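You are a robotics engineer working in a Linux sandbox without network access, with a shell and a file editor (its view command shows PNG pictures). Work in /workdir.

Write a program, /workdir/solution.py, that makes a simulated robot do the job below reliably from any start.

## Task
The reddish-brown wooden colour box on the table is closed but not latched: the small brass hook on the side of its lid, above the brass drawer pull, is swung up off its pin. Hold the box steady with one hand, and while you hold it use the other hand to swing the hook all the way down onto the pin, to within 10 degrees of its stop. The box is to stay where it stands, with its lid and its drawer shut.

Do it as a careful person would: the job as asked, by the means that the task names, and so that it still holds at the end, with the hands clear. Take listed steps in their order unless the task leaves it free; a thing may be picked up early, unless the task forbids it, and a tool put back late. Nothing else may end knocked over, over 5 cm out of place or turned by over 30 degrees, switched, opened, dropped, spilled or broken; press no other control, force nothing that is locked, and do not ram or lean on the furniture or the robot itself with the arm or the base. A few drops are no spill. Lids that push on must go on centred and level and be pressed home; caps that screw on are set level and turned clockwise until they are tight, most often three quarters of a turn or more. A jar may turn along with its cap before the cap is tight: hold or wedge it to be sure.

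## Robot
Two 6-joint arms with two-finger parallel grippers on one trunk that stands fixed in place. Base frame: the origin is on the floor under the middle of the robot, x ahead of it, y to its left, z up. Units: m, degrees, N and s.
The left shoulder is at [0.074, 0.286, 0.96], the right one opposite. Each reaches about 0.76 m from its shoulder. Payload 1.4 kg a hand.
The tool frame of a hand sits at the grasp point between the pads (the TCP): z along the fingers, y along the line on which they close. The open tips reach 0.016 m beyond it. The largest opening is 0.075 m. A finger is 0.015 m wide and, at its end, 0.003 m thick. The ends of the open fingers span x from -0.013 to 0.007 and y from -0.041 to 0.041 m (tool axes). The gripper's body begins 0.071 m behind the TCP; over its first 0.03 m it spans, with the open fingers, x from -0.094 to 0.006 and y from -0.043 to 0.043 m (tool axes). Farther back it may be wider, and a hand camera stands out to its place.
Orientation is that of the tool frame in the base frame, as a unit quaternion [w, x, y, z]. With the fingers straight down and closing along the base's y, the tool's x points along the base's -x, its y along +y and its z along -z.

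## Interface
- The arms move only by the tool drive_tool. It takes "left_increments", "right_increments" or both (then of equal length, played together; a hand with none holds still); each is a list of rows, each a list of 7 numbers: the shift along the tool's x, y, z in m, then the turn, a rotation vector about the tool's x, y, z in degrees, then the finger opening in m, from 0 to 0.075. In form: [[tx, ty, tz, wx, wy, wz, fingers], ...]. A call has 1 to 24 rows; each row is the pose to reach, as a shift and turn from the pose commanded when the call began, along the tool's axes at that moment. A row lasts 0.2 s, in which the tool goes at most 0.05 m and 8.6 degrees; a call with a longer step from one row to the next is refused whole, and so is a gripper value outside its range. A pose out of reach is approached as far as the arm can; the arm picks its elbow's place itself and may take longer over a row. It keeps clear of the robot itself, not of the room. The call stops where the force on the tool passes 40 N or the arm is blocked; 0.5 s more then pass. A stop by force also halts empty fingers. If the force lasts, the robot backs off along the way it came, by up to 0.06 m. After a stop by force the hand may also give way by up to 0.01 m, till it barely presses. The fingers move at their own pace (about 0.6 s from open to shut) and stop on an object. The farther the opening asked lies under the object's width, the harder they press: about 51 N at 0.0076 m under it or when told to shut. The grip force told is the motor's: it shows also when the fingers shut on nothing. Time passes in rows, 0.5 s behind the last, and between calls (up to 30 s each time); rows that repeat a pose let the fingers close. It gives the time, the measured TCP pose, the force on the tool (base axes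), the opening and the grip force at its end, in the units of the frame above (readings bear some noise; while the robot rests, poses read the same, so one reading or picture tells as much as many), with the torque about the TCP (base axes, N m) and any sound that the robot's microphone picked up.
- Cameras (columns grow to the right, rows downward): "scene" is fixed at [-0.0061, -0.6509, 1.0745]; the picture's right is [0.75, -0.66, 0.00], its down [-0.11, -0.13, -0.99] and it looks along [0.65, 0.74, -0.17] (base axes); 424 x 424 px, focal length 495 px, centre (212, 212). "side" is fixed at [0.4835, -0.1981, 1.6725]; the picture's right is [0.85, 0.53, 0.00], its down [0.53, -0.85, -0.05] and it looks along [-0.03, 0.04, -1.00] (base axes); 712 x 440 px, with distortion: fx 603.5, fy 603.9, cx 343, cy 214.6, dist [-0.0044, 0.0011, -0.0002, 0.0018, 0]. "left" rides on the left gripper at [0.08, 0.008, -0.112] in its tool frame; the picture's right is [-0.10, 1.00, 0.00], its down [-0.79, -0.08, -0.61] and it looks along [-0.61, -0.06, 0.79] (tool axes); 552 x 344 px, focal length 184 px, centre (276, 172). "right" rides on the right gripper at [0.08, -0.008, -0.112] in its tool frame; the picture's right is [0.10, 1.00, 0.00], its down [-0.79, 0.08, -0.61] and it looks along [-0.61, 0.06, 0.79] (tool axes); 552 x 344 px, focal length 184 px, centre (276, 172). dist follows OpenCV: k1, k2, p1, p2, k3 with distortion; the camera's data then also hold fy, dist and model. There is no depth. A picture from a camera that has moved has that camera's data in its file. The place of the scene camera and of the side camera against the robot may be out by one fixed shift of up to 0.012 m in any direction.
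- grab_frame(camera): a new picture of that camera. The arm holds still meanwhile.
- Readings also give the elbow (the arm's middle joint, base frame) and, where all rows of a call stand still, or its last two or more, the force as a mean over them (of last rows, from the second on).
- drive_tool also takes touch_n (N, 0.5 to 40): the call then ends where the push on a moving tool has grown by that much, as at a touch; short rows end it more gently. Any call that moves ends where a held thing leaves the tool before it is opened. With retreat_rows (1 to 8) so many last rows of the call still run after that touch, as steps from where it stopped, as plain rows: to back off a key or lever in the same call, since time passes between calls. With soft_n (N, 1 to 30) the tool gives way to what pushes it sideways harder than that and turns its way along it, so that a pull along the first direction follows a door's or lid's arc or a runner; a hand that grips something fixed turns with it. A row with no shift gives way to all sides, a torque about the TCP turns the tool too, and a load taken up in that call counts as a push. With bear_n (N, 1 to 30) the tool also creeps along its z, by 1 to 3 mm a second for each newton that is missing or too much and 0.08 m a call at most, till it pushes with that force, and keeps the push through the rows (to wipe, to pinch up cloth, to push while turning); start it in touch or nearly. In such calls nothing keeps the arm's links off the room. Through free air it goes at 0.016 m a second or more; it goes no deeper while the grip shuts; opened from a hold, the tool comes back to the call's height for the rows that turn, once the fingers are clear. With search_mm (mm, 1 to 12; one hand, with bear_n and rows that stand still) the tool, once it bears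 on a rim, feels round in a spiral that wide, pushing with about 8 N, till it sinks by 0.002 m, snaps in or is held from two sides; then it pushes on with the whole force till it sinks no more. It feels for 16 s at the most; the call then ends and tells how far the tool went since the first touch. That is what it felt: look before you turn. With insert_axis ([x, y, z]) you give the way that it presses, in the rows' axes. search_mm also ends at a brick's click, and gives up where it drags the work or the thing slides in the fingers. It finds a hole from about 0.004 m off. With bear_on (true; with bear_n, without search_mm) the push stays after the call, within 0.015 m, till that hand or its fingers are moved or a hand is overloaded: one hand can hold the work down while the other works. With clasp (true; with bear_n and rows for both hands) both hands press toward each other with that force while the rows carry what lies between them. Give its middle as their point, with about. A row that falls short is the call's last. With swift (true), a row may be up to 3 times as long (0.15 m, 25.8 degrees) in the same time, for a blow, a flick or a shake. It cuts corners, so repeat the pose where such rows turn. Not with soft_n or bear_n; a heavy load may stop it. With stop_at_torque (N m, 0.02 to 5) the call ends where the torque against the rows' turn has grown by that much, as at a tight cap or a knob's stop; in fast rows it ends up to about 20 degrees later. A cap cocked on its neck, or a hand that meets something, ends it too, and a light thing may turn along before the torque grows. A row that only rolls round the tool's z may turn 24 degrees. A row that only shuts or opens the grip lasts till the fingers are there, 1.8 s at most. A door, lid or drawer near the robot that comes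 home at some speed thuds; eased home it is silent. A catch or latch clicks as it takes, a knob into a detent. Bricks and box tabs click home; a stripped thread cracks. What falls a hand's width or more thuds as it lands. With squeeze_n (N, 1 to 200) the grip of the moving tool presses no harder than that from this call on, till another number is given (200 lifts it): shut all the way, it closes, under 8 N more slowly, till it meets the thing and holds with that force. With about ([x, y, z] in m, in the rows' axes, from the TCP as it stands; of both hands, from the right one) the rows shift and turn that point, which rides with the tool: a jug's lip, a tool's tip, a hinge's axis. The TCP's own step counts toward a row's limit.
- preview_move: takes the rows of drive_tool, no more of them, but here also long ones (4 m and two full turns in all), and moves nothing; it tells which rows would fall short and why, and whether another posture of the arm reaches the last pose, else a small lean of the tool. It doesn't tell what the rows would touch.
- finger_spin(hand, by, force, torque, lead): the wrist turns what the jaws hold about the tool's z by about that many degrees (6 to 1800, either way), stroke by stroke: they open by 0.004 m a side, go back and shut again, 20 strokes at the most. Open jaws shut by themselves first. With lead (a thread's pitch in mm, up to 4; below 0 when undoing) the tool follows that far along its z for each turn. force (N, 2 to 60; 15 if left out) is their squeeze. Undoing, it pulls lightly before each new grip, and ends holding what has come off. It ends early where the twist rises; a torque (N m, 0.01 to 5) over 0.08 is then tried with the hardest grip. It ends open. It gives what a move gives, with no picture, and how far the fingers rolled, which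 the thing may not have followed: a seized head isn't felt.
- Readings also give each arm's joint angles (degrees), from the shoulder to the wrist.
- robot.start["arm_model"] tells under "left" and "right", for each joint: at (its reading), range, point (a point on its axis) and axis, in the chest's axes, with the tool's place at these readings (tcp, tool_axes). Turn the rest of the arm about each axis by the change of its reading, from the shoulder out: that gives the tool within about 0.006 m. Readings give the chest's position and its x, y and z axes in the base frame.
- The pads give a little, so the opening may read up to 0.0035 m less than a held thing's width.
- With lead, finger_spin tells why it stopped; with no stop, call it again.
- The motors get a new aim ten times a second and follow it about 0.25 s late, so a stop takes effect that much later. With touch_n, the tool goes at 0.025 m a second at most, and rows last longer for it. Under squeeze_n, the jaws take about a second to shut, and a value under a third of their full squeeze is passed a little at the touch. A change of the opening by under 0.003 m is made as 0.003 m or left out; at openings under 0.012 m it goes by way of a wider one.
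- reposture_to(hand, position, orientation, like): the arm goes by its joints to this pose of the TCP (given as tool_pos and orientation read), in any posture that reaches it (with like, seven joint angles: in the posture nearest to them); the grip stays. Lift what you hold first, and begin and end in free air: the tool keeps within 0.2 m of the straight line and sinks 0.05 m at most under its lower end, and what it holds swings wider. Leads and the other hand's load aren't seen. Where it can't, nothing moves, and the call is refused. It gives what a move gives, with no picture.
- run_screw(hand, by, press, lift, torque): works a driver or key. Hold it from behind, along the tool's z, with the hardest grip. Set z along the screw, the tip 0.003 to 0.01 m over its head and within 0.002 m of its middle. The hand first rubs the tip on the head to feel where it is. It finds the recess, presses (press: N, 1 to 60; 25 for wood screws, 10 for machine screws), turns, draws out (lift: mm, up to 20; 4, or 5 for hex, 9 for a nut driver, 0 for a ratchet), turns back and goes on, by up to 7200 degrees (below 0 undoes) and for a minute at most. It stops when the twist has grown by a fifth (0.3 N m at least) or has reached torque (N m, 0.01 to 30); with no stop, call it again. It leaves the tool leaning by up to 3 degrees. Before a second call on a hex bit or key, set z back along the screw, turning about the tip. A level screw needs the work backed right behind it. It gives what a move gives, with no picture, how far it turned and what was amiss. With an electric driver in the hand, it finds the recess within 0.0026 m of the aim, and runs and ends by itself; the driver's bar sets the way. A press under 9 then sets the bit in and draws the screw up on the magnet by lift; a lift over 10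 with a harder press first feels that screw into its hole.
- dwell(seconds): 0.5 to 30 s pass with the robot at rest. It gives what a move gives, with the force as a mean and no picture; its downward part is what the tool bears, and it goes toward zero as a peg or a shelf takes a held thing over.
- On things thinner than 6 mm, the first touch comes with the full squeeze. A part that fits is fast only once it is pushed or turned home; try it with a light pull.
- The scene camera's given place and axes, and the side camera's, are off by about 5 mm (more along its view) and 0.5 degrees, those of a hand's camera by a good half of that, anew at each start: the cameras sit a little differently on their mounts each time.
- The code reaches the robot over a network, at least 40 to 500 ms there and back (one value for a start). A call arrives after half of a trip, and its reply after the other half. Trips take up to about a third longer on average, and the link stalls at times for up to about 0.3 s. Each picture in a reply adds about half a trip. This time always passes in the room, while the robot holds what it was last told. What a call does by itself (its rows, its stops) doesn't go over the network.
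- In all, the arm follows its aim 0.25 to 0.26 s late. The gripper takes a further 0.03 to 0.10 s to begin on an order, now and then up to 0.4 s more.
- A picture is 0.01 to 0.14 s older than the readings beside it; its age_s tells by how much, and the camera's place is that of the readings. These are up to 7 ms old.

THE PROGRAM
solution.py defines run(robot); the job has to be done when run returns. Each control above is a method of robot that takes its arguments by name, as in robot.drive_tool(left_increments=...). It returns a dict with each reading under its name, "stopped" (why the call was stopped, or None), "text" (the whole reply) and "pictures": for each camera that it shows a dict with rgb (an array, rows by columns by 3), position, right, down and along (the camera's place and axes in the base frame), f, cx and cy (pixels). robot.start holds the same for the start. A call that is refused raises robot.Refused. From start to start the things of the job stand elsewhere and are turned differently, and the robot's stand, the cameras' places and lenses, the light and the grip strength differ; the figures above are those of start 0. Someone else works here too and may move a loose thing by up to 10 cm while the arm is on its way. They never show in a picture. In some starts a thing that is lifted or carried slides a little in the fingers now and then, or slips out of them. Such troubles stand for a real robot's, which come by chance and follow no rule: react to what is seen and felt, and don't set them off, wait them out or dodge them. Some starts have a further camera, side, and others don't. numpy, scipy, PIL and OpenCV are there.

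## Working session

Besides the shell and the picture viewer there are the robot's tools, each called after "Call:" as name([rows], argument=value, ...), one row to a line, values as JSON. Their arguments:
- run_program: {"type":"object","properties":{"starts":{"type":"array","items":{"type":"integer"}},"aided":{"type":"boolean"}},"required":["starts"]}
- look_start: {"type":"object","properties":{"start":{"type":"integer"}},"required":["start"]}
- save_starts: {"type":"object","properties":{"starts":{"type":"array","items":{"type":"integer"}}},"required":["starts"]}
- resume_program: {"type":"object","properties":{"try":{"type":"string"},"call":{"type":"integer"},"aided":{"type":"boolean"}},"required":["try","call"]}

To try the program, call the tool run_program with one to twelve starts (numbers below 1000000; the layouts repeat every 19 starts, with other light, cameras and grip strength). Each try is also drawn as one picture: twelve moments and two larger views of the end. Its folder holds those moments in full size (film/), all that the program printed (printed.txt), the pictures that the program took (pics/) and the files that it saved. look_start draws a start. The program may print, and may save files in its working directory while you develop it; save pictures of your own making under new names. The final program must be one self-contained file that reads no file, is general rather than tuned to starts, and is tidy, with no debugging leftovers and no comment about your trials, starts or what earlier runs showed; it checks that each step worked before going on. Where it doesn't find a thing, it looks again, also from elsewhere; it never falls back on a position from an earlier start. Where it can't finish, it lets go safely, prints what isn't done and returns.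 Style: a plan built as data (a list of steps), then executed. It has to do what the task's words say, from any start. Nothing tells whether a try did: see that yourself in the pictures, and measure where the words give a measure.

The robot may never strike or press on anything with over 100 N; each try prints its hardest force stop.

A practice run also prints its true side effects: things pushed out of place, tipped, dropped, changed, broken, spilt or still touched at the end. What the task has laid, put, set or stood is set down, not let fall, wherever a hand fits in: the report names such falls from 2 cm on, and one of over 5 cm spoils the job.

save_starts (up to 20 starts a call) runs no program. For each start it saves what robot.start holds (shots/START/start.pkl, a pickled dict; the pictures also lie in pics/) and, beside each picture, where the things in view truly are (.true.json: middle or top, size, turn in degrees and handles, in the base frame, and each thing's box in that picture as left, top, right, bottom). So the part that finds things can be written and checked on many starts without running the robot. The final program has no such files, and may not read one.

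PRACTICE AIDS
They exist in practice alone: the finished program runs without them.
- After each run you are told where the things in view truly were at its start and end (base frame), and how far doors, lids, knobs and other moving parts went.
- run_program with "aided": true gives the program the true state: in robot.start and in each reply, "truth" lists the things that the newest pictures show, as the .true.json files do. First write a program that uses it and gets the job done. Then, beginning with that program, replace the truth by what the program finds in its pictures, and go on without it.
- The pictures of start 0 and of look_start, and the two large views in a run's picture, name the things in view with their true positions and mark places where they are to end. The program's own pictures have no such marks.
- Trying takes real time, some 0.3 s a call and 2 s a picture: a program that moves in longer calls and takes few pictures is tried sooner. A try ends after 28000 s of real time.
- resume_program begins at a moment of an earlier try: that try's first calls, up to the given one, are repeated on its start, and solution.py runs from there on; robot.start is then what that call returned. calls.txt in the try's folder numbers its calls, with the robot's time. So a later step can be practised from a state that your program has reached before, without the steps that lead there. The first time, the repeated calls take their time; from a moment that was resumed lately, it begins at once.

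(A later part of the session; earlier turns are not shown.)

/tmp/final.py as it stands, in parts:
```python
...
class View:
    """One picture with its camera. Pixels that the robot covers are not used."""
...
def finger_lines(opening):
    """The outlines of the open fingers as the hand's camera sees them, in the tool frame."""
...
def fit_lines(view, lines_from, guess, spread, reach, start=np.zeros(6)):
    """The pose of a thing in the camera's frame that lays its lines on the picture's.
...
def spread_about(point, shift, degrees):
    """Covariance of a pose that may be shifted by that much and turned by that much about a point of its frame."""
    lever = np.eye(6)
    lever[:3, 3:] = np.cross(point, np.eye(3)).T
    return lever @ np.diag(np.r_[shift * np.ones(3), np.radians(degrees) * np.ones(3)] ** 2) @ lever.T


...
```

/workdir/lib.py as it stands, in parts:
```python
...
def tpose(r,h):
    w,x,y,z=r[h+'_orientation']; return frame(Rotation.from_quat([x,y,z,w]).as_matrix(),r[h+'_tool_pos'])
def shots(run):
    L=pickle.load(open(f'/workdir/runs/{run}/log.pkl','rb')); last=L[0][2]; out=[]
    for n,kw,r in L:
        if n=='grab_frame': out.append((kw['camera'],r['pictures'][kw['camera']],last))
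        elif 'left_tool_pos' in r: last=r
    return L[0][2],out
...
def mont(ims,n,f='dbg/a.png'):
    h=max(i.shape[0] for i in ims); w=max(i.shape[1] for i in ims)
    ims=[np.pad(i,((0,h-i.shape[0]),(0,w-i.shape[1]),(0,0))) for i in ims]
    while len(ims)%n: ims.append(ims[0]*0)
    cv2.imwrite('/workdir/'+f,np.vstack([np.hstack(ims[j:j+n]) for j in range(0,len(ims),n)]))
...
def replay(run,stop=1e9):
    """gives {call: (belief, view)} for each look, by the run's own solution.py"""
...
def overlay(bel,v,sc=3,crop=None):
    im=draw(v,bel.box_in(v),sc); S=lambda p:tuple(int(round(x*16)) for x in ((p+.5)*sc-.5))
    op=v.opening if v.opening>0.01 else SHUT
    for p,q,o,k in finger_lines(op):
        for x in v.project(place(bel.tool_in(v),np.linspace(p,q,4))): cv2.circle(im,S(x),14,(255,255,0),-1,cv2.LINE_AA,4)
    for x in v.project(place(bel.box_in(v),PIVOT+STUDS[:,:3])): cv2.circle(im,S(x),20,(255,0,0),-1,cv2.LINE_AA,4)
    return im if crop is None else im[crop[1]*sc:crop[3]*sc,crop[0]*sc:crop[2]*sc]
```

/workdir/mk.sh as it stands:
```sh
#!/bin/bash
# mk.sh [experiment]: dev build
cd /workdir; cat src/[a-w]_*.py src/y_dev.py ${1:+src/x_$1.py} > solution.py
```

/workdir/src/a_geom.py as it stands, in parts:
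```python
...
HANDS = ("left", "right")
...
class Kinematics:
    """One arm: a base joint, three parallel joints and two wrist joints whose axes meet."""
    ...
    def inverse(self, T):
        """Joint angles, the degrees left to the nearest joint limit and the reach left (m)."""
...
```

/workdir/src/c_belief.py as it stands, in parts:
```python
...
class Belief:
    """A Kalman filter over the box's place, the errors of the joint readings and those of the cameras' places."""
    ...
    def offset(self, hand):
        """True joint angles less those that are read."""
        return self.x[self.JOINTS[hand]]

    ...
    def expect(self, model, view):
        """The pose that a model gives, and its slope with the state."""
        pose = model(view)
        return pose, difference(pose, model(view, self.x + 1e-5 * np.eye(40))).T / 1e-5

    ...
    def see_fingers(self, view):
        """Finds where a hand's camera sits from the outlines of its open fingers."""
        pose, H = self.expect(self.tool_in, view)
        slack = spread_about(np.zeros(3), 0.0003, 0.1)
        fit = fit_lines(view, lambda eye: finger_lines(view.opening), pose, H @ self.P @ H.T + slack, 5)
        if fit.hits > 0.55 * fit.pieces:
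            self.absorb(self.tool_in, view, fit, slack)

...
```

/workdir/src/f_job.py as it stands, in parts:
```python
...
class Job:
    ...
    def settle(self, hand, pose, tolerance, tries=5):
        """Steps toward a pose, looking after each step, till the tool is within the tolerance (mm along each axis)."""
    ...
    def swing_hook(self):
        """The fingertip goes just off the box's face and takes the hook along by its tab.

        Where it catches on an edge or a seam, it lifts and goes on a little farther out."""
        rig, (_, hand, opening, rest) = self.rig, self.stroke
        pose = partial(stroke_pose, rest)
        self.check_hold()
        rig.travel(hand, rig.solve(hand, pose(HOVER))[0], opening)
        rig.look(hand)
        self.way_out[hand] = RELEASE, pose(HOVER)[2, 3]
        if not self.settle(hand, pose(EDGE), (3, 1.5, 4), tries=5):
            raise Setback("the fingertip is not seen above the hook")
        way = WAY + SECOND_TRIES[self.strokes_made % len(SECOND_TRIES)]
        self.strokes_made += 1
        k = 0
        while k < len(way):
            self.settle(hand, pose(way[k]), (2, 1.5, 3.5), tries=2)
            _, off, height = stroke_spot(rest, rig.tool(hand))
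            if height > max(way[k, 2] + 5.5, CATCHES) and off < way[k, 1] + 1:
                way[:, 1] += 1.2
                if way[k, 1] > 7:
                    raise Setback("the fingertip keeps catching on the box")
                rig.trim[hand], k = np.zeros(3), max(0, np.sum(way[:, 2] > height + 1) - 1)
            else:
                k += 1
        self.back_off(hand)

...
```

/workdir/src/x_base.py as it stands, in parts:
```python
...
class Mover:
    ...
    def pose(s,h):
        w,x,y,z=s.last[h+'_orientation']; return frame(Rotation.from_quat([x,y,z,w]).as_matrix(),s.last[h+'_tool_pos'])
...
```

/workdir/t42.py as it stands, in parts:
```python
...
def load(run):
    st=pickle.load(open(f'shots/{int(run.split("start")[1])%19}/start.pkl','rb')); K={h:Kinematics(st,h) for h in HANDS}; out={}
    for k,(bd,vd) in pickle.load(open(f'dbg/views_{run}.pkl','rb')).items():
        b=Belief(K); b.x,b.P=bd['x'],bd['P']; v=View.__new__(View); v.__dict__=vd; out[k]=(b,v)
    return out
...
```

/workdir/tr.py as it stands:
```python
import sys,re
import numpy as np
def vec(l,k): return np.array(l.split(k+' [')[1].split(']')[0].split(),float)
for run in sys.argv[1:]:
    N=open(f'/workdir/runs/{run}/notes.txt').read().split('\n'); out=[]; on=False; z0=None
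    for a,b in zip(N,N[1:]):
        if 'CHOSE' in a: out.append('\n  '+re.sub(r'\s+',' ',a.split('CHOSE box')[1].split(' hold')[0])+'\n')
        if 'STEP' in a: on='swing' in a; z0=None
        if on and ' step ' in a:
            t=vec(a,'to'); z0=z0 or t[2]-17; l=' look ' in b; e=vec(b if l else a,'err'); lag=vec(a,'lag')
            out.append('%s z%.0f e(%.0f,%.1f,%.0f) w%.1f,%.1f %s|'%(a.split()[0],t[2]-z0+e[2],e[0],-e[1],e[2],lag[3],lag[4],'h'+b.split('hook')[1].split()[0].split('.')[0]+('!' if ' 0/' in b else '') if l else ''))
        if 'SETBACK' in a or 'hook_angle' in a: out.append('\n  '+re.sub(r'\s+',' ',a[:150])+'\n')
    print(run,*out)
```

```bash
cd /workdir && cat > t52.py <<'EOF'
import glob,re,numpy as np
def vec(l,k): return np.array(l.split(k+' [')[1].split(']')[0].split(),float)
for f in sorted(glob.glob('runs/*/notes.txt')):
    if int(f[5:8])<18: continue
    N=open(f).read().split('\n'); on=False; S=[]; kind=''
    for a,b in zip(N,N[1:]):
        if 'CHOSE' in a: kind='open' if ' open ' in a else 'shut'
        if 'STEP' in a:
            if on and 'check the hook' in a and S:
                last=[s for s in S if np.allclose(s[0],S[-1][0])]; prev=S[-len(last)-1]; pend=(prev[1],[s[1] for s in last])
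            on='swing' in a; S=[]
        if on and ' step ' in a and ' look ' in b:
            try: S.append((vec(a,'to'),float(b.split('hook')[1].split()[0])))
            except: pass
        if 'hook_angle' in b and 'pend' in dir() and pend:
            try:
                e=float(a.split('hook')[1].split()[0])
                if max(pend[1]+[e])>0.5: print(f[5:-10],kind,pend,e)
                else: print('.',end='')
            except: pass
            pend=None
EOF
python3 t52.py
```

```text
018_start11 open (1.3, [-0.0, 0.6]) 1.2
..............020_start15 shut (29.6, [26.5]) 26.4
....021_start1 shut (8.3, [1.1]) -0.0
021_start11 open (1.2, [0.1, 0.4]) 1.4
.021_start15 shut (8.5, [0.0, 1.6]) 1.5
....024_start45 open (2.5, [2.2, 5.6]) 5.8
024_start45 open (-0.0, [-0.0, 2.4]) 2.5
.........025_start64 open (13.9, [12.4, 10.1]) 10.4
025_start64 open (-0.0, [3.2, 3.3]) 2.8
.025_start68 open (3.2, [-0.0, 5.7]) 5.7
.....026_start62 shut (5.5, [3.6]) 3.1
....026_start83 open (5.9, [-0.0, 2.5]) 5.1
.
```

```bash
cd /workdir && python3 - <<'EOF'
p='src/f_job.py'; s=open(p).read()
s=s.replace('''            self.settle(hand, pose(way[k]), (2, 1.5, 3.5), tries=2)
''','''            at_stop = k == len(way) - 1  # there a correction would only rub the hook back up
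            self.settle(hand, pose(way[k]), (2, 1.5, 3.5), tries=1 if at_stop else 2)
''')
open(p,'w').write(s)
EOF
./mk.sh
```

```text
(no output)
```

Call:
run_program(starts=[69,70,71,72,73,74,75,77,79,81,102,106], aided=true)

```text
start 69: the program ran to its end; ended at 503 s after 256 calls; force stops 0; side effects: none; picture: runs/027_start69/film.png
truly, at the start (base frame, m): mahogany colour box middle [0.624, -0.024, 0.789], turned 9.0 degrees; brass hook middle [0.632, -0.099, 0.825], turned to 80.0 degrees (shut 0.0, open 80.0); colour box lid middle [0.624, -0.022, 0.832], turned to -0.0 degrees (shut 0.0, open 100.0); brass drawer pull middle [0.637, -0.103, 0.779], turned to 0.1 degrees (shut 0.0, open 85.0); colour box drawer middle [0.627, -0.04, 0.771], slid to 0.0 (shut 0.0, open 0.11)
truly, at the end (base frame, m): mahogany colour box middle [0.624, -0.024, 0.789], turned 9.0 degrees; brass hook middle [0.644, -0.097, 0.812], turned to -0.0 degrees (shut 0.0, open 80.0); colour box lid middle [0.624, -0.022, 0.832], turned to -0.0 degrees (shut 0.0, open 100.0); brass drawer pull middle [0.637, -0.102, 0.779], turned to 3.6 degrees (shut 0.0, open 85.0); colour box drawer middle [0.627, -0.04, 0.771], slid to 0.0 (shut 0.0, open 0.11)
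truly, parts that move: brass hook turns from 0 (shut) to 80 (open) degrees: 80 at the start, -0 to 80 on the way, -0 at the end; colour box lid turns from 0 (shut) to 100 (open) degrees: -0 at the start, -0 to -0 on the way, -0 at the end; brass drawer pull turns from 0 (shut) to 85 (open) degrees: 0.1 at the start, 0.1 to 3.6 on the way, 3.6 at the end; colour box drawer slides from 0 (shut) to 110 (open) mm: 0 at the start, 0 to 0 on the way, 0 at the end; supply drawer slides from 0 (shut) to 320 (open) mm: 0 at the start, 0 to 0 on the way, 0 at the end
check the hook: the hook stands 17 degrees from its stop
check the hook: the hook stands 14 degrees from its stop
check the hook: the hook stands 9 degrees from its stop
Done: the hook is seen 3 degrees from its stop.

start 70: the program ran to its end; ended at 192 s after 95 calls; force stops 0; side effects: none; picture: runs/027_start70/film.png
truly, at the start (base frame, m): mahogany colour box middle [0.589, -0.067, 0.789], turned -35.0 degrees; brass hook middle [0.542, -0.126, 0.825], turned to 80.0 degrees (shut 0.0, open 80.0); brass drawer pull middle [0.543, -0.132, 0.779], turned to 0.1 degrees (shut 0.0, open 85.0); colour box lid middle [0.59, -0.065, 0.832], turned to -0.0 degrees (shut 0.0, open 100.0); colour box drawer middle [0.58, -0.08, 0.771], slid to 0.0 (shut 0.0, open 0.11)
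truly, at the end (base frame, m): mahogany colour box middle [0.588, -0.066, 0.789], turned -35.0 degrees; brass hook middle [0.551, -0.133, 0.812], turned to -0.0 degrees (shut 0.0, open 80.0); brass drawer pull middle [0.542, -0.131, 0.779], turned to 1.3 degrees (shut 0.0, open 85.0); colour box lid middle [0.589, -0.064, 0.832], turned to -0.0 degrees (shut 0.0, open 100.0); colour box drawer middle [0.579, -0.079, 0.771], slid to 0.0 (shut 0.0, open 0.11)
truly, parts that move: brass hook turns from 0 (shut) to 80 (open) degrees: 80 at the start, -0 to 80 on the way, -0 at the end; brass drawer pull turns from 0 (shut) to 85 (open) degrees: 0.1 at the start, 0.1 to 1.3 on the way, 1.3 at the end; colour box lid turns from 0 (shut) to 100 (open) degrees: -0 at the start, -0 to -0 on the way, -0 at the end; colour box drawer slides from 0 (shut) to 110 (open) mm: 0 at the start, 0 to 0 on the way, 0 at the end; pen drawer slides from 0 (shut) to 320 (open) mm: 0 at the start, 0 to 0 on the way, 0 at the end; supply drawer slides from 0 (shut) to 320 (open) mm: 0 at the start, 0 to 0 on the way, 0 at the end
Done: the hook is seen 2 degrees from its stop.

start 71: the program ran to its end; ended at 176 s after 92 calls; force stops 0; side effects: none; picture: runs/027_start71/film.png
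truly, at the start (base frame, m): mahogany colour box middle [0.57, 0.065, 0.789], turned 169.0 degrees; brass hook middle [0.589, 0.138, 0.825], turned to 80.0 degrees (shut 0.0, open 80.0); colour box lid middle [0.57, 0.063, 0.832], turned to -0.0 degrees (shut 0.0, open 100.0); brass drawer pull middle [0.585, 0.143, 0.779], turned to 0.1 degrees (shut 0.0, open 85.0); colour box drawer middle [0.573, 0.081, 0.771], slid to 0.0 (shut 0.0, open 0.11)
truly, at the end (base frame, m): mahogany colour box middle [0.57, 0.065, 0.789], turned 169.0 degrees; brass hook middle [0.576, 0.14, 0.812], turned to -0.0 degrees (shut 0.0, open 80.0); colour box lid middle [0.57, 0.063, 0.832], turned to -0.0 degrees (shut 0.0, open 100.0); brass drawer pull middle [0.585, 0.143, 0.779], turned to 1.1 degrees (shut 0.0, open 85.0); colour box drawer middle [0.573, 0.081, 0.771], slid to 0.0 (shut 0.0, open 0.11)
truly, parts that move: brass hook turns from 0 (shut) to 80 (open) degrees: 80 at the start, -0 to 80 on the way, -0 at the end; colour box lid turns from 0 (shut) to 100 (open) degrees: -0 at the start, -0 to -0 on the way, -0 at the end; brass drawer pull turns from 0 (shut) to 85 (open) degrees: 0.1 at the start, 0.1 to 1.1 on the way, 1.1 at the end; colour box drawer slides from 0 (shut) to 110 (open) mm: 0 at the start, 0 to 0 on the way, 0 at the end; pen drawer slides from 0 (shut) to 320 (open) mm: 0 at the start, 0 to 0 on the way, 0 at the end; left ribbon tab turns from 0 (shut) to 50 (open) degrees: -0 at the start, -0 to -0 on the way, -0 at the end
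Done: the hook is seen 0 degrees from its stop.

start 72: the program ran to its end; ended at 271 s after 119 calls; force stops 0; side effects: none; picture: runs/027_start72/film.png
truly, at the start (base frame, m): mahogany colour box middle [0.607, -0.07, 0.789], turned -67.0 degrees; brass hook middle [0.536, -0.095, 0.825], turned to 80.0 degrees (shut 0.0, open 80.0); brass drawer pull middle [0.534, -0.101, 0.779], turned to 0.1 degrees (shut 0.0, open 85.0); colour box lid middle [0.609, -0.069, 0.832], turned to -0.0 degrees (shut 0.0, open 100.0); colour box drawer middle [0.592, -0.076, 0.771], slid to 0.0 (shut 0.0, open 0.11)
truly, at the end (base frame, m): mahogany colour box middle [0.606, -0.07, 0.789], turned -67.0 degrees; brass hook middle [0.54, -0.107, 0.812], turned to -0.0 degrees (shut 0.0, open 80.0); brass drawer pull middle [0.533, -0.101, 0.779], turned to 2.1 degrees (shut 0.0, open 85.0); colour box lid middle [0.608, -0.069, 0.832], turned to -0.0 degrees (shut 0.0, open 100.0); colour box drawer middle [0.592, -0.076, 0.771], slid to 0.0001 (shut 0.0, open 0.11)
truly, parts that move: brass hook turns from 0 (shut) to 80 (open) degrees: 80 at the start, -0 to 80 on the way, -0 at the end; brass drawer pull turns from 0 (shut) to 85 (open) degrees: 0.1 at the start, 0.1 to 2.1 on the way, 2.1 at the end; colour box lid turns from 0 (shut) to 100 (open) degrees: -0 at the start, -0 to -0 on the way, -0 at the end; colour box drawer slides from 0 (shut) to 110 (open) mm: 0 at the start, 0 to 0.1 on the way, 0.1 at the end; supply drawer slides from 0 (shut) to 320 (open) mm: 0 at the start, 0 to 0 on the way, 0 at the end; right ribbon tab turns from 0 (shut) to 50 (open) degrees: -1 at the start, -1 to -1 on the way, -1 at the end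; left ribbon tab turns from 0 (shut) to 50 (open) degrees: -0 at the start, -0 to -0 on the way, -0 at the end
check the hook: the hook stands 54 degrees from its stop
Done: the hook is seen 0 degrees from its stop.

start 73: the program ran to its end; ended at 162 s after 87 calls; force stops 0; side effects: none; picture: runs/027_start73/film.png
truly, at the start (base frame, m): mahogany colour box middle [0.635, 0.079, 0.789], turned -112.0 degrees; brass hook middle [0.567, 0.112, 0.825], turned to 80.0 degrees (shut 0.0, open 80.0); brass drawer pull middle [0.562, 0.109, 0.779], turned to 0.1 degrees (shut 0.0, open 85.0); colour box lid middle [0.637, 0.078, 0.832], turned to -0.0 degrees (shut 0.0, open 100.0); colour box drawer middle [0.62, 0.085, 0.771], slid to 0.0 (shut 0.0, open 0.11)
truly, at the end (base frame, m): mahogany colour box middle [0.635, 0.079, 0.789], turned -113.0 degrees; brass hook middle [0.563, 0.1, 0.812], turned to -0.0 degrees (shut 0.0, open 80.0); brass drawer pull middle [0.562, 0.11, 0.779], turned to 1.2 degrees (shut 0.0, open 85.0); colour box lid middle [0.637, 0.078, 0.832], turned to -0.0 degrees (shut 0.0, open 100.0); colour box drawer middle [0.62, 0.085, 0.771], slid to 0.0 (shut 0.0, open 0.11)
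truly, parts that move: brass hook turns from 0 (shut) to 80 (open) degrees: 80 at the start, -0 to 80 on the way, -0 at the end; brass drawer pull turns from 0 (shut) to 85 (open) degrees: 0.1 at the start, 0.1 to 1.2 on the way, 1.2 at the end; colour box lid turns from 0 (shut) to 100 (open) degrees: -0 at the start, -0 to -0 on the way, -0 at the end; colour box drawer slides from 0 (shut) to 110 (open) mm: 0 at the start, 0 to 0 on the way, 0 at the end; right ribbon tab turns from 0 (shut) to 50 (open) degrees: -1 at the start, -1 to -1 on the way, -1 at the end; left ribbon tab turns from 0 (shut) to 50 (open) degrees: -0 at the start, -0 to -0 on the way, -0 at the end
Done: the hook is seen 0 degrees from its stop.

start 74: the program ran to its end; ended at 192 s after 98 calls; force stops 0; side effects: none; picture: runs/027_start74/film.png
truly, at the start (base frame, m): mahogany colour box middle [0.587, -0.222, 0.789], turned -52.0 degrees; colour box lid middle [0.589, -0.221, 0.832], turned to -0.0 degrees (shut 0.0, open 100.0); colour box drawer middle [0.575, -0.232, 0.771], slid to 0.0 (shut 0.0, open 0.11)
truly, at the end (base frame, m): mahogany colour box middle [0.587, -0.223, 0.789], turned -52.0 degrees; colour box lid middle [0.589, -0.221, 0.832], turned to -0.0 degrees (shut 0.0, open 100.0); colour box drawer middle [0.575, -0.232, 0.771], slid to 0.0 (shut 0.0, open 0.11)
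truly, parts that move: colour box lid turns from 0 (shut) to 100 (open) degrees: -0 at the start, -0 to -0 on the way, -0 at the end; colour box drawer slides from 0 (shut) to 110 (open) mm: 0 at the start, 0 to 0 on the way, 0 at the end; supply drawer slides from 0 (shut) to 320 (open) mm: 0 at the start, 0 to 0 on the way, 0 at the end; brass hook turns from 0 (shut) to 80 (open) degrees: 80 at the start, -0 to 80 on the way, -0 at the end; brass drawer pull turns from 0 (shut) to 85 (open) degrees: 0.1 at the start, 0.1 to 1.4 on the way, 1.4 at the end
Done: the hook is seen 0 degrees from its stop.

start 75: the program ran to its end; ended at 166 s after 89 calls; force stops 0; side effects: none; picture: runs/027_start75/film.png
truly, at the start (base frame, m): mahogany colour box middle [0.63, -0.1, 0.789], turned -113.0 degrees; brass hook middle [0.562, -0.067, 0.825], turned to 80.0 degrees (shut 0.0, open 80.0); brass drawer pull middle [0.557, -0.069, 0.779], turned to 0.1 degrees (shut 0.0, open 85.0); colour box lid middle [0.632, -0.101, 0.832], turned to -0.0 degrees (shut 0.0, open 100.0); colour box drawer middle [0.615, -0.094, 0.771], slid to 0.0 (shut 0.0, open 0.11)
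truly, at the end (base frame, m): mahogany colour box middle [0.63, -0.1, 0.789], turned -113.0 degrees; brass drawer pull middle [0.557, -0.069, 0.779], turned to 1.2 degrees (shut 0.0, open 85.0); colour box lid middle [0.632, -0.101, 0.832], turned to -0.0 degrees (shut 0.0, open 100.0); colour box drawer middle [0.615, -0.094, 0.771], slid to 0.0 (shut 0.0, open 0.11)
truly, parts that move: brass hook turns from 0 (shut) to 80 (open) degrees: 80 at the start, 0.6 to 80 on the way, 0.6 at the end; brass drawer pull turns from 0 (shut) to 85 (open) degrees: 0.1 at the start, 0.1 to 1.2 on the way, 1.2 at the end; colour box lid turns from 0 (shut) to 100 (open) degrees: -0 at the start, -0 to -0 on the way, -0 at the end; colour box drawer slides from 0 (shut) to 110 (open) mm: 0 at the start, 0 to 0 on the way, 0 at the end; supply drawer slides from 0 (shut) to 320 (open) mm: 0 at the start, 0 to 0 on the way, 0 at the end
Done: the hook is seen 0 degrees from its stop.

start 77: the program ran to its end; ended at 195 s after 95 calls; force stops 0; side effects: none; picture: runs/027_start77/film.png
truly, at the start (base frame, m): mahogany colour box middle [0.713, -0.068, 0.789], turned -47.0 degrees; brass hook middle [0.655, -0.116, 0.825], turned to 80.0 degrees (shut 0.0, open 80.0); brass drawer pull middle [0.655, -0.122, 0.779], turned to 0.1 degrees (shut 0.0, open 85.0); colour box lid middle [0.715, -0.066, 0.832], turned to -0.0 degrees (shut 0.0, open 100.0); colour box drawer middle [0.702, -0.079, 0.771], slid to 0.0 (shut 0.0, open 0.11)
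truly, at the end (base frame, m): mahogany colour box middle [0.713, -0.068, 0.789], turned -47.0 degrees; brass hook middle [0.664, -0.125, 0.812], turned to -0.0 degrees (shut 0.0, open 80.0); brass drawer pull middle [0.656, -0.122, 0.779], turned to 1.4 degrees (shut 0.0, open 85.0); colour box lid middle [0.715, -0.066, 0.832], turned to -0.0 degrees (shut 0.0, open 100.0); colour box drawer middle [0.702, -0.079, 0.771], slid to 0.0 (shut 0.0, open 0.11)
truly, parts that move: brass hook turns from 0 (shut) to 80 (open) degrees: 80 at the start, -0 to 80 on the way, -0 at the end; brass drawer pull turns from 0 (shut) to 85 (open) degrees: 0.1 at the start, 0.1 to 1.4 on the way, 1.4 at the end; colour box lid turns from 0 (shut) to 100 (open) degrees: -0 at the start, -0 to -0 on the way, -0 at the end; colour box drawer slides from 0 (shut) to 110 (open) mm: 0 at the start, 0 to 0 on the way, 0 at the end; supply drawer slides from 0 (shut) to 320 (open) mm: 0 at the start, 0 to 0 on the way, 0 at the end; right ribbon tab turns from 0 (shut) to 50 (open) degrees: -1 at the start, -1 to -1 on the way, -1 at the end
Done: the hook is seen 2 degrees from its stop.

start 79: the program ran to its end; ended at 200 s after 91 calls; force stops 0; side effects: none; picture: runs/027_start79/film.png
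truly, at the start (base frame, m): mahogany colour box middle [0.653, 0.054, 0.789], turned 30.0 degrees; brass hook middle [0.686, -0.014, 0.825], turned to 80.0 degrees (shut 0.0, open 80.0); colour box lid middle [0.652, 0.056, 0.832], turned to -0.0 degrees (shut 0.0, open 100.0); colour box drawer middle [0.661, 0.04, 0.771], slid to 0.0 (shut 0.0, open 0.11)
truly, at the end (base frame, m): mahogany colour box middle [0.653, 0.054, 0.789], turned 30.0 degrees; brass hook middle [0.697, -0.007, 0.812], turned to -0.0 degrees (shut 0.0, open 80.0); colour box lid middle [0.652, 0.056, 0.832], turned to -0.0 degrees (shut 0.0, open 100.0); colour box drawer middle [0.661, 0.04, 0.771], slid to 0.0 (shut 0.0, open 0.11)
truly, parts that move: brass hook turns from 0 (shut) to 80 (open) degrees: 80 at the start, 0 to 80 on the way, -0 at the end; colour box lid turns from 0 (shut) to 100 (open) degrees: -0 at the start, -0 to -0 on the way, -0 at the end; colour box drawer slides from 0 (shut) to 110 (open) mm: 0 at the start, 0 to 0 on the way, 0 at the end; brass drawer pull turns from 0 (shut) to 85 (open) degrees: 0.1 at the start, 0.1 to 1.4 on the way, 1.4 at the end; pen drawer slides from 0 (shut) to 320 (open) mm: 0 at the start, 0 to 0 on the way, 0 at the end; supply drawer slides from 0 (shut) to 320 (open) mm: 0 at the start, 0 to 0 on the way, 0 at the end
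Done: the hook is seen 1 degrees from its stop.

start 81: the program ran to its end; ended at 213 s after 101 calls; force stops 0; side effects: none; picture: runs/027_start81/film.png
truly, at the start (base frame, m): mahogany colour box middle [0.716, -0.059, 0.789], turned -95.0 degrees; brass hook middle [0.641, -0.047, 0.825], turned to 80.0 degrees (shut 0.0, open 80.0); brass drawer pull middle [0.637, -0.051, 0.779], turned to 0.1 degrees (shut 0.0, open 85.0)
truly, at the end (base frame, m): mahogany colour box middle [0.716, -0.059, 0.789], turned -95.0 degrees; brass hook middle [0.641, -0.06, 0.812], turned to -0.0 degrees (shut 0.0, open 80.0); brass drawer pull middle [0.637, -0.051, 0.779], turned to 1.5 degrees (shut 0.0, open 85.0)
truly, parts that move: brass hook turns from 0 (shut) to 80 (open) degrees: 80 at the start, -0 to 80 on the way, -0 at the end; brass drawer pull turns from 0 (shut) to 85 (open) degrees: 0.1 at the start, 0.1 to 1.5 on the way, 1.5 at the end; colour box lid turns from 0 (shut) to 100 (open) degrees: -0 at the start, -0 to -0 on the way, -0 at the end; colour box drawer slides from 0 (shut) to 110 (open) mm: 0 at the start, 0 to 0 on the way, 0 at the end; supply drawer slides from 0 (shut) to 320 (open) mm: 0 at the start, 0 to 0 on the way, 0 at the end; right ribbon tab turns from 0 (shut) to 50 (open) degrees: -1 at the start, -1 to -1 on the way, -1 at the end
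Done: the hook is seen 0 degrees from its stop.

start 102: the program ran to its end; ended at 198 s after 95 calls; force stops 0; side effects: none; picture: runs/027_start102/film.png
truly, at the start (base frame, m): mahogany colour box middle [0.646, -0.045, 0.789], turned 56.0 degrees; brass hook middle [0.705, -0.092, 0.825], turned to 80.0 degrees (shut 0.0, open 80.0); colour box lid middle [0.644, -0.044, 0.832], turned to -0.0 degrees (shut 0.0, open 100.0); colour box drawer middle [0.659, -0.054, 0.771], slid to 0.0 (shut 0.0, open 0.11)
truly, at the end (base frame, m): mahogany colour box middle [0.646, -0.045, 0.789], turned 56.0 degrees; brass hook middle [0.712, -0.081, 0.812], turned to -0.0 degrees (shut 0.0, open 80.0); colour box lid middle [0.644, -0.044, 0.832], turned to -0.0 degrees (shut 0.0, open 100.0); colour box drawer middle [0.659, -0.054, 0.771], slid to 0.0 (shut 0.0, open 0.11)
truly, parts that move: brass hook turns from 0 (shut) to 80 (open) degrees: 80 at the start, -0 to 80 on the way, -0 at the end; colour box lid turns from 0 (shut) to 100 (open) degrees: -0 at the start, -0 to -0 on the way, -0 at the end; colour box drawer slides from 0 (shut) to 110 (open) mm: 0 at the start, 0 to 0 on the way, 0 at the end; brass drawer pull turns from 0 (shut) to 85 (open) degrees: 0.1 at the start, 0.1 to 1.4 on the way, 1.4 at the end; pen drawer slides from 0 (shut) to 320 (open) mm: 0 at the start, 0 to 0 on the way, 0 at the end
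Done: the hook is seen 0 degrees from its stop.

start 106: the program ran to its end; ended at 294 s after 128 calls; force stops 0; side effects: none; picture: runs/027_start106/film.png
truly, at the start (base frame, m): mahogany colour box middle [0.54, -0.087, 0.789], turned 80.0 degrees; brass hook middle [0.613, -0.104, 0.825], turned to 80.0 degrees (shut 0.0, open 80.0); colour box lid middle [0.538, -0.086, 0.832], turned to -0.0 degrees (shut 0.0, open 100.0); colour box drawer middle [0.556, -0.089, 0.771], slid to 0.0 (shut 0.0, open 0.11); brass drawer pull middle [0.618, -0.101, 0.779], turned to 0.1 degrees (shut 0.0, open 85.0)
truly, at the end (base frame, m): mahogany colour box middle [0.54, -0.086, 0.789], turned 80.0 degrees; brass hook middle [0.615, -0.092, 0.812], turned to -0.0 degrees (shut 0.0, open 80.0); colour box lid middle [0.538, -0.086, 0.832], turned to -0.0 degrees (shut 0.0, open 100.0); colour box drawer middle [0.556, -0.089, 0.771], slid to 0.0 (shut 0.0, open 0.11); brass drawer pull middle [0.618, -0.101, 0.779], turned to 2.3 degrees (shut 0.0, open 85.0)
truly, parts that move: brass hook turns from 0 (shut) to 80 (open) degrees: 80 at the start, -0 to 80 on the way, -0 at the end; colour box lid turns from 0 (shut) to 100 (open) degrees: -0 at the start, -0 to -0 on the way, -0 at the end; colour box drawer slides from 0 (shut) to 110 (open) mm: 0 at the start, 0 to 0 on the way, 0 at the end; brass drawer pull turns from 0 (shut) to 85 (open) degrees: 0.1 at the start, 0.1 to 2.3 on the way, 2.3 at the end; pen drawer slides from 0 (shut) to 320 (open) mm: 0 at the start, 0 to 0 on the way, 0 at the end; right ribbon tab turns from 0 (shut) to 50 (open) degrees: -1 at the start, -1 to -1 on the way, -1 at the end
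check the hook: the hook stands 5 degrees from its stop
Done: the hook is seen 1 degrees from its stop.
```

```bash
cd /workdir; python3 tr.py 027_start69 027_start72; grep -n " look " runs/027_start69/notes.txt | sed -n '1,45p' | awk '{printf "%s %s %s | ",$1,$3,$4}'
```

```text
027_start69 
   [633.4 -23.5 760.4 9.2] right shut 39+26 [-83. 25. 41.]
 
  [50] hook_angle 78 0.16
 [55] z18 e(-1,-0.4,2) w0.1,-0.1 h79| [57] z8 e(-4,-1.7,-2) w0.1,-0.2 h79| [59] z11 e(-3,-0.8,1) w0.4,-0.1 h79| [61] z7 e(-1,-0.4,1) w0.1,0.0 h79| [63] z3 e(0,0.8,1) w-0.3,-0.1 h79| [65] z-1 e(1,0.6,1) w0.1,-0.2 h79| [67] z-6 e(0,1.3,0) w0.0,-0.1 h71| [69] z-10 e(1,-0.4,0) w0.1,-0.0 h59| [71] z-14 e(-1,-0.0,0) w0.3,-0.2 h53| [73] z-17 e(0,-1.1,0) w0.1,-0.2 h42| [75] z-23 e(-2,0.5,-2) w-0.3,-0.2 h24| [77] z-22 e(1,1.2,2) w0.2,-0.2 h17| [79] z-22 e(-1,-0.1,-0) w0.1,-0.1 | [80] z-18 e(1,-0.2,1) w-0.2,0.1 | [81] z40 e(-1,0.9,-0) w0.1,-0.1 | 
  [84] hook_angle 17 0.28
 
  [84] SETBACK the hook stands 17 degrees from its stop None
 [89] z16 e(-1,-0.5,-1) w0.7,-0.1 h16| [91] z16 e(1,0.1,6) w-0.3,-0.2 h16| [93] z11 e(-0,0.1,1) w0.2,0.1 h16| [95] z4 e(-2,1.1,-2) w0.5,0.0 h16| [97] z0 e(0,1.3,-2) w-0.3,0.0 h16| [99] z-2 e(0,0.4,0) w0.5,0.2 h16| [101] z-7 e(-1,1.5,-2) w-0.1,-0.1 h16| [103] z-11 e(-1,1.0,-1) w0.2,-0.2 h16| [105] z-15 e(-0,-2.2,-2) w0.5,-0.2 h16| [107] z-12 e(1,-1.5,1) w-0.3,0.0 h16| [109] z-19 e(-1,-1.2,-1) w0.7,-0.1 h16| [111] z-20 e(-1,0.3,1) w0.5,-0.1 h16| [113] z-21 e(1,-0.9,3) w0.3,-0.0 h12| [115] z-20 e(-0,-0.1,1) w-0.1,0.2 | [116] z-20 e(-1,-0.1,-2) w0.4,-0.0 | [117] z41 e(-1,-0.1,1) w0.3,0.1 | 
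  [120] hook_angle 14 0.31
 
  [120] SETBACK the hook stands 14 degrees from its stop None
 [125] z20 e(1,2.7,4) w0.1,-0.2 h12| [127] z19 e(1,0.1,2) w0.3,0.0 h12| [129] z5 e(-1,-0.3,-3) w0.6,-0.0 h12| [131] z6 e(1,0.5,2) w-0.3,0.1 h12| [133] z-1 e(-0,0.1,-1) w0.2,0.0 h12| [135] z-5 e(0,-1.2,-1) w0.2,-0.1 h12| [137] z-6 e(1,-1.6,2) w0.1,-0.2 h12| [139] z-9 e(-1,0.1,-2) w-0.1,0.2 h12| [141] z-12 e(-1,0.5,-0) w0.5,0.0 h12| [143] z-11 e(1,1.8,5) w-0.0,0.0 h12| [145] z-21 e(-1,-1.4,-5) w0.8,-0.2 h12| [147] z-19 e(-1,-1.1,0) w1.1,-0.2 h12| [149] z-23 e(-2,0.5,0) w0.4,0.0 h12| [151] z-24 e(1,0.5,2) w0.3,-0.0 h4| [153] z-25 e(-1,-0.0,-1) w0.3,0.0 | [154] z-24 e(-2,0.2,-2) w-0.1,-0.1 | [155] z37 e(-1,1.6,-3) w1.4,-0.1 | 
  [158] hook_angle 9 0.26
 
  [158] SETBACK the hook stands 9 degrees from its stop None
 
   [629.7 -23.4 759.2 8.9] right shut 39+26 [-84. 25. 40.]
 
  [211] hook_angle 8 0.25
 [216] z18 e(-3,1.5,0) w0.3,-0.2 h4| [218] z12 e(-1,0.5,-0) w0.0,0.1 h4| [220] z7 e(-6,0.4,-1) w0.3,-0.2 h4| [222] z10 e(-1,-0.4,2) w-0.0,0.0 h4| [224] z6 e(1,-0.2,2) w0.1,-0.1 h4| [226] z-1 e(-1,-0.1,-1) w-0.4,-0.1 h4| [228] z-4 e(-1,-0.3,0) w0.3,-0.1 h4| [230] z-7 e(0,-0.9,1) w0.1,-0.1 h4| [232] z-12 e(-0,-0.5,0) w0.4,0.1 h4| [234] z-7 e(4,-0.1,8) w1.1,0.1 h-0| [236] z-10 e(1,1.0,6) w-0.2,0.2 h-0| [238] z-20 e(-1,0.9,-0) w0.2,-0.2 h-0| [240] z-24 e(-3,1.2,-2) w1.5,0.1 h-0| [242] z-24 e(0,-0.7,0) w0.1,0.0 | [243] z-22 e(-2,0.2,0) w0.1,0.0 | [244] z36 e(-1,0.2,-4) w0.5,-0.0 | 
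  [247] hook_angle 3 0.25

027_start72 
   [612.9 -62.8 763. -66.4] right shut 40+25 [-90. 28. 10.]
 
  [44] hook_angle 79 0.2
 [49] z19 e(0,-0.5,2) w0.0,0.1 h79| [51] z9 e(-0,1.2,-1) w-0.1,0.2 h79| [53] z6 e(-1,0.3,-0) w0.1,0.1 h79| [55] z2 e(-1,0.4,0) w-0.1,-0.0 h79| [57] z-1 e(0,0.1,1) w0.2,0.1 h69| [59] z-5 e(0,-0.6,1) w-0.0,0.1 h60| [61] z-11 e(2,2.2,-1) w-0.3,-0.0 h52| [63] z-12 e(-1,2.2,-2) w-0.5,0.1 h52| [65] z-15 e(-2,1.4,-1) w-0.3,0.2 h54| [67] z-18 e(-1,-0.2,0) w-0.3,-0.0 h55| [69] z-20 e(1,-0.9,2) w0.1,0.1 h55| [71] z-24 e(-1,-0.3,-0) w-0.1,0.1 h55| [73] z-24 e(-1,0.0,-0) w0.0,0.2 | [74] z-22 e(0,2.0,0) w-0.3,0.2 | [75] z40 e(0,0.6,-0) w-0.2,0.1 | 
  [78] hook_angle 54 0.23
 
  [78] SETBACK the hook stands 54 degrees from its stop None
 [83] z18 e(-0,0.0,1) w-0.0,0.3 h55| [85] z10 e(-2,-0.0,0) w-0.0,0.2 h55| [87] z8 e(-0,-0.7,2) w0.1,0.2 h55| [89] z2 e(-0,0.9,-0) w-0.3,0.1 h55| [91] z-2 e(2,0.3,0) w0.1,0.1 h55| [93] z-5 e(-0,-1.2,1) w-0.0,0.0 h53| [95] z-11 e(1,1.1,-1) w-0.1,0.2 h44| [97] z-13 e(-0,0.7,0) w-0.3,-0.0 h35| [99] z-18 e(-1,0.0,0) w-0.3,-0.3 h23| [101] z-20 e(2,-0.6,2) w-0.1,-0.2 h8| [103] z-23 e(-2,-0.0,1) w-0.2,-0.0 h-0| [105] z-22 e(-1,0.0,0) w-0.1,0.2 | [106] z-21 e(-0,1.6,-1) w-0.2,0.2 | [107] z40 e(0,0.5,0) w-0.4,-0.1 | 
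  [110] hook_angle 0 0.26

5:[10] side 24/28 | 11:[18] side 25/27 | 20:[25] side 25/28 | 22:[27] left 38/46 | 24:[29] left 40/47 | 26:[31] left 40/53 | 34:[46] side 27/30 | 38:[50] right 85/87 | 43:[54] right 49/58 | 45:[56] right 56/69 | 47:[58] right 78/84 | 49:[60] right 76/83 | 51:[62] right 77/85 | 53:[64] right 84/89 | 55:[66] right 73/81 | 57:[68] right 82/86 | 59:[70] right 87/89 | 61:[72] right 88/90 | 63:[74] right 81/85 | 65:[76] right 84/86 | 67:[78] right 80/83 | 73:[84] right 103/103 | 79:[88] right 58/67 | 81:[90] right 73/83 | 83:[92] right 72/81 | 85:[94] right 78/85 | 87:[96] right 77/85 | 89:[98] right 78/85 | 91:[100] right 77/85 | 93:[102] right 83/87 | 95:[104] right 84/87 | 97:[106] right 83/87 | 99:[108] right 85/89 | 101:[110] right 82/86 | 103:[112] right 82/86 | 105:[114] right 81/85 | 111:[120] right 100/104 | 117:[124] right 49/56 | 119:[126] right 70/80 | 121:[128] right 70/80 | 123:[130] right 79/86 | 125:[132] right 79/86 | 127:[134] right 77/86 | 129:[136] right 77/85 | 131:[138] right 85/90 | 
```

```bash
cd /workdir && cat > t53.py <<'EOF'
from lib import *
run=sys.argv[1]; calls=list(map(int,sys.argv[2:]))
out,g=replay(run,max(calls))
ims=[]
for c in calls:
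    b,v,T=out[c]; print(c,'cam',b.x[b.CAMERA[v.name]]*[1e3,1e3,1e3,57,57,57],'sd',np.sqrt(np.diag(b.P))[b.CAMERA[v.name]]*[1e3,1e3,1e3,57,57,57],'off',b.offset(v.name),v.opening)
    ims.append(overlay(b,v,4,(180,80,380,260)))
mont(ims,2)
EOF
python3 t53.py 027_start69 50 68 78 84 2>&1 | tail
```

```text
check the hook: the hook stands 17 degrees from its stop
50 cam [ 3.2  0.9 -1.1 -0.1 -0.1 -0.4] sd [1.8 1.9 2.7 0.3 0.3 0.3] off [ 0.1 -1.3  1.9 -3.9 -1.  -5.3] 0.075
68 cam [ 1.3 -0.2 -3.4 -0.3  0.2 -0. ] sd [1.6 1.8 2.1 0.3 0.3 0.3] off [ 0.2 -0.7  2.8 -7.3 -1.  -4.2] 0.0
78 cam [ 1.3 -0.2 -3.4 -0.3  0.2 -0. ] sd [1.6 1.8 2.1 0.3 0.3 0.3] off [ 0.3 -0.6  2.8 -7.1 -1.  -4.3] 0.0
84 cam [ 0.1 -1.1 -3.9 -0.3  0.2  0.1] sd [1.5 1.7 1.9 0.3 0.3 0.3] off [ 1.  -1.   2.2 -6.5  0.1 -3.7] 0.0
```

View /workdir/dbg/a.png

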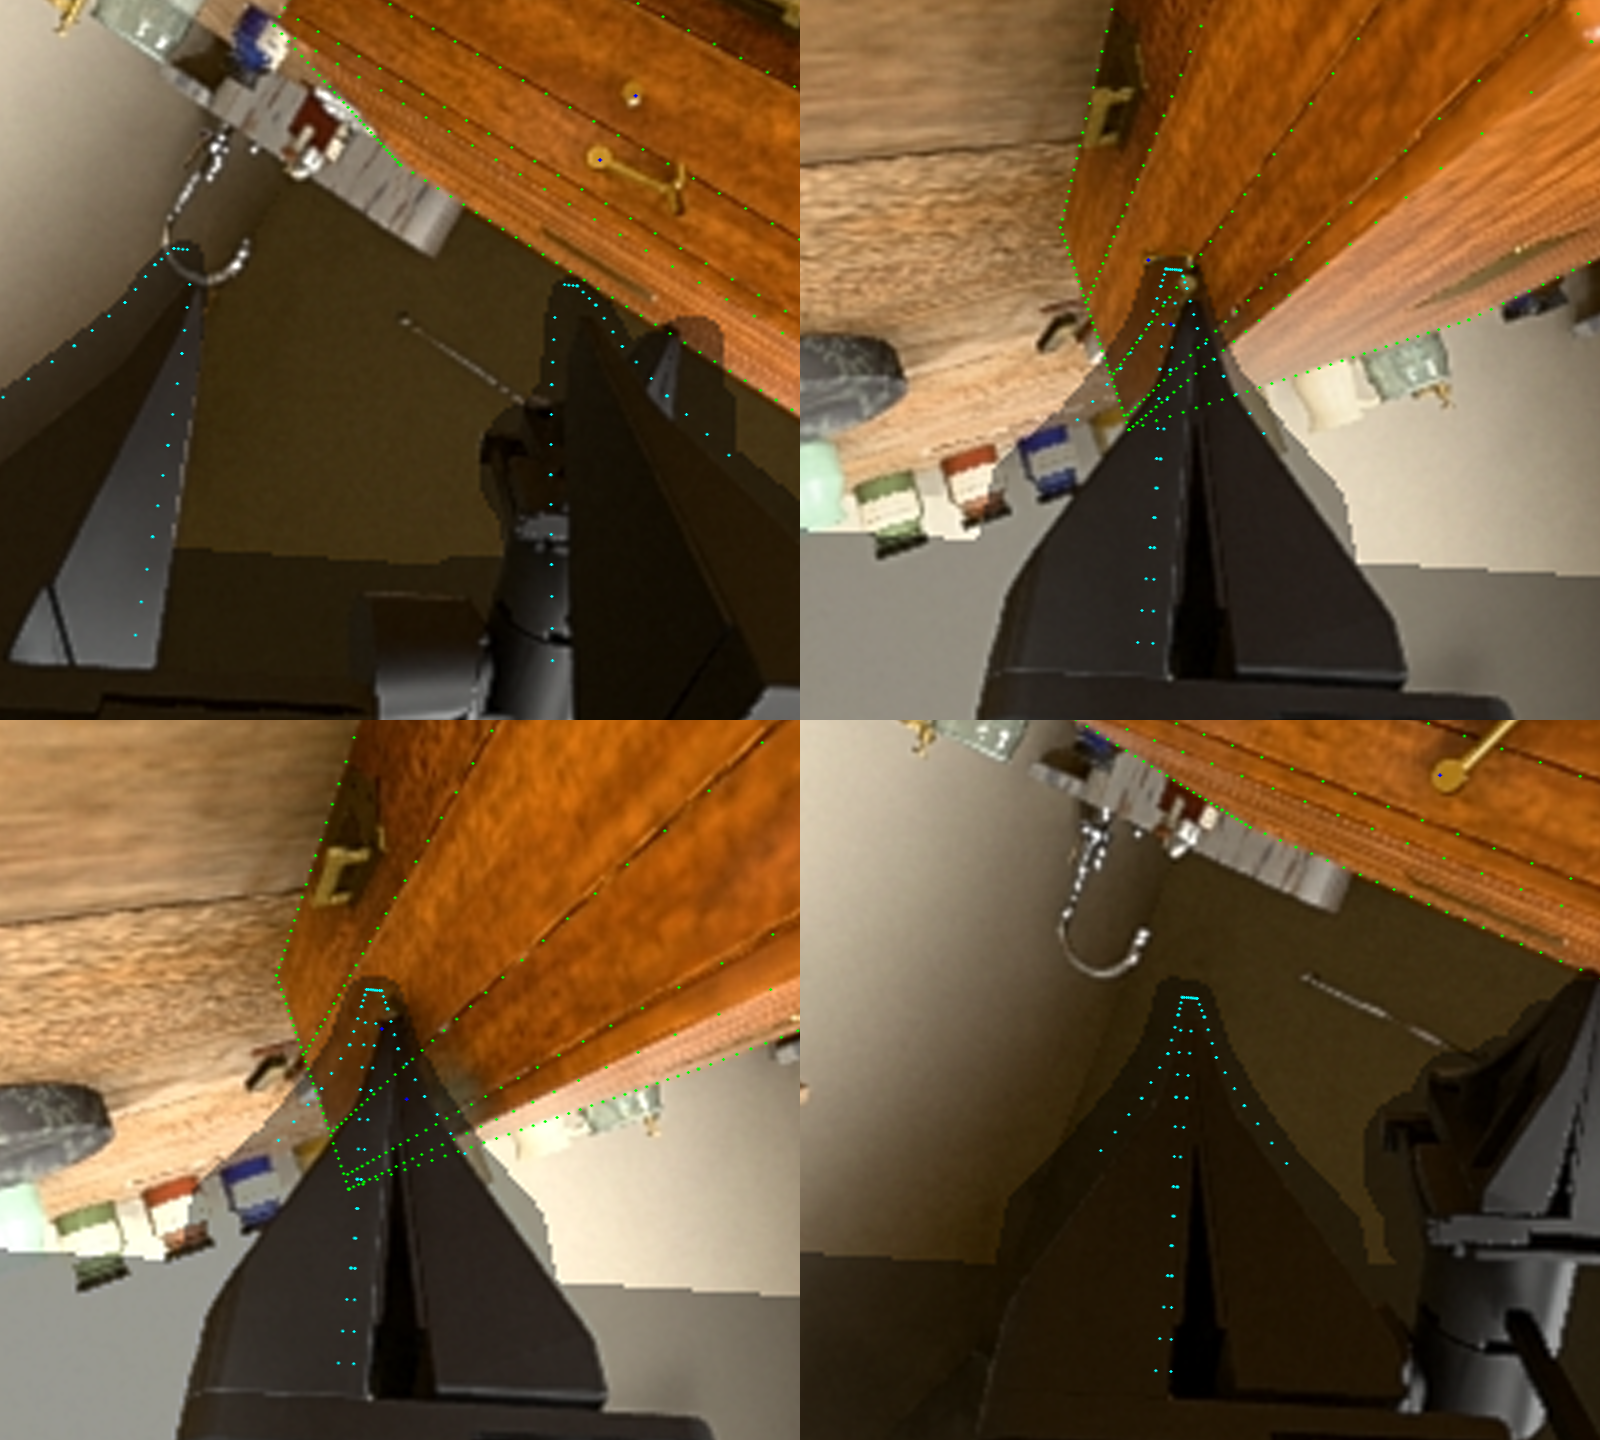

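```bash
cd /workdir && cat > t54.py <<'EOF'
# open-finger pictures of all logged starts
from lib import *
D={}
for f in sorted(glob.glob('runs/*/log.pkl')):
    run=f.split('/')[1]; st=int(run.split('start')[1].split('_')[0])
    if int(run[:3])<12 or st in D: continue
    s,sh=shots(run); D[st]=(run,{k:v for k,v in s.items() if k!='pictures'},[(n,p,{k:v for k,v in r.items() if k not in('pictures','truth')}) for n,p,r in sh if n in HANDS and r[n+'_gripper_width']>0.07][:6])
pickle.dump(D,open('fing.pkl','wb')); print(len(D))
EOF
python3 t54.py; cat > t55.py <<'EOF'
from lib import *
import time
D=pickle.load(open('fing.pkl','rb'))
def hv(bel,name,p,r):
    v=View(name,p); v.joints=bel.kinematics[name].inverse(tpose(r,name))[0]; v.mount=np.linalg.inv(tpose(r,name))@v.pose; v.opening=r[name+'_gripper_width']; return v
if __name__=='__main__':
  for st,(run,s,sh) in sorted(D.items()):
    bel=Belief({h:Kinematics(s,h) for h in HANDS}); o={h:[] for h in HANDS}
    for n,p,r in sh:
        v=hv(bel,n,p,r); pose,H=bel.expect(bel.tool_in,v); slack=spread_about(np.zeros(3),0.0003,0.1)
        fit=fit_lines(v,lambda e:finger_lines(v.opening),pose,H@bel.P@H.T+slack,5); o[n].append('%d/%d'%(fit.hits,fit.pieces)); bel.see_fingers(v)
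    if any(eval(x)<0.62 for h in HANDS for x in o[h]): print(st,*[(' '.join(o[h]),(bel.x[bel.CAMERA[h]][:3]*1e3).round(1).tolist()) for h in HANDS])
EOF
python3 t55.py
```

```text
58
0 ('50/56 55/56 52/56', [-3.1, -2.2, -0.8]) ('47/59 58/59 36/60', [-3.2, 2.4, 4.0])
1 ('38/65 65/65', [-1.7, -1.6, 4.9]) ('41/56 55/56 55/56 55/56', [1.3, -1.1, -2.7])
2 ('39/56 54/56 35/56', [-0.8, -1.9, -0.9]) ('34/55 53/56 52/54', [1.4, -0.9, -2.8])
3 ('34/55 55/56 36/56', [0.5, -0.2, -3.0]) ('35/59 33/60 47/59', [4.0, 0.3, 3.0])
9 ('36/58 59/59 48/59 35/58', [-0.9, -2.3, 0.3]) ('46/56 54/56', [0.6, -1.3, -3.1])
10 ('48/65 63/65 42/65', [-1.8, -0.9, 6.6]) ('49/56 55/56 33/56', [-0.1, 1.0, 0.7])
14 ('50/56 55/56 52/56 49/56', [-1.0, 2.3, -0.9]) ('22/62 38/62', [1.2, 1.0, 4.1])
22 ('34/54 52/54 36/54', [-0.9, 0.0, -7.6]) ('18/56 52/56 30/56', [-1.2, -0.6, -1.2])
30 ('38/56 55/56', [-2.1, -0.4, -0.5]) ('20/62 51/58 20/59 57/58', [0.4, -0.1, 2.9])
45 ('35/56 53/56', [-0.5, 0.6, -2.5]) ('36/56 53/56 29/56 52/56', [2.2, 0.4, -2.1])
50 ('50/55 50/56 51/56', [0.7, -1.2, -4.0]) ('54/56 54/56 30/56', [1.2, -1.8, -2.4])
52 ('45/54 53/54 41/54 45/54', [-0.6, -0.8, -5.5]) ('34/56 52/56', [0.1, 1.4, -0.7])
54 ('39/56 54/56 53/56 40/56', [0.4, 1.0, -2.5]) ('34/65 57/58', [-0.6, 3.3, 2.2])
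61 ('45/61 62/62 44/61', [-1.9, -0.5, 3.5]) ('40/56 54/56 28/56', [2.3, -1.4, -2.3])
64 ('59/66 65/66', [0.4, -1.5, 6.3]) ('37/56 55/56 9/57 56/57', [-0.5, -0.9, -1.3])
68 ('46/64 65/65', [0.4, -3.7, 3.8]) ('39/56 52/56 5/57 54/56', [-1.6, -1.0, -1.2])
69 ('50/56 55/56 50/56', [-2.2, 0.1, -3.0]) ('18/56 16/56 13/63', [0.0, 0.0, 0.0])
71 ('31/56 51/56 36/56 31/56', [-1.8, -0.1, -2.7]) ('43/54 52/54', [1.3, 0.5, -4.7])
73 ('40/59 57/59 57/59 37/59', [1.6, -2.8, 0.6]) ('30/56 54/56', [-0.9, -2.5, -1.9])
77 ('44/56 53/56 44/56', [0.8, 0.2, 0.2]) ('35/56 54/56 28/56', [1.4, 0.6, -1.2])
81 ('38/56 54/56 54/56 38/56', [3.7, 2.3, -2.0]) ('34/56 56/58', [1.9, -2.1, -0.2])
83 ('34/63 63/65', [0.9, -1.6, 5.1]) ('41/62 61/62 36/63 62/63', [-3.2, -1.1, 3.7])
87 ('36/54 51/54', [-0.2, -0.4, -6.7]) ('46/56 53/57 25/58 56/57', [-2.8, -1.3, -0.8])
106 ('48/59 59/59', [-1.4, -3.0, 0.9]) ('54/56 54/56 30/59 58/58', [-0.2, -2.4, -0.8])
```

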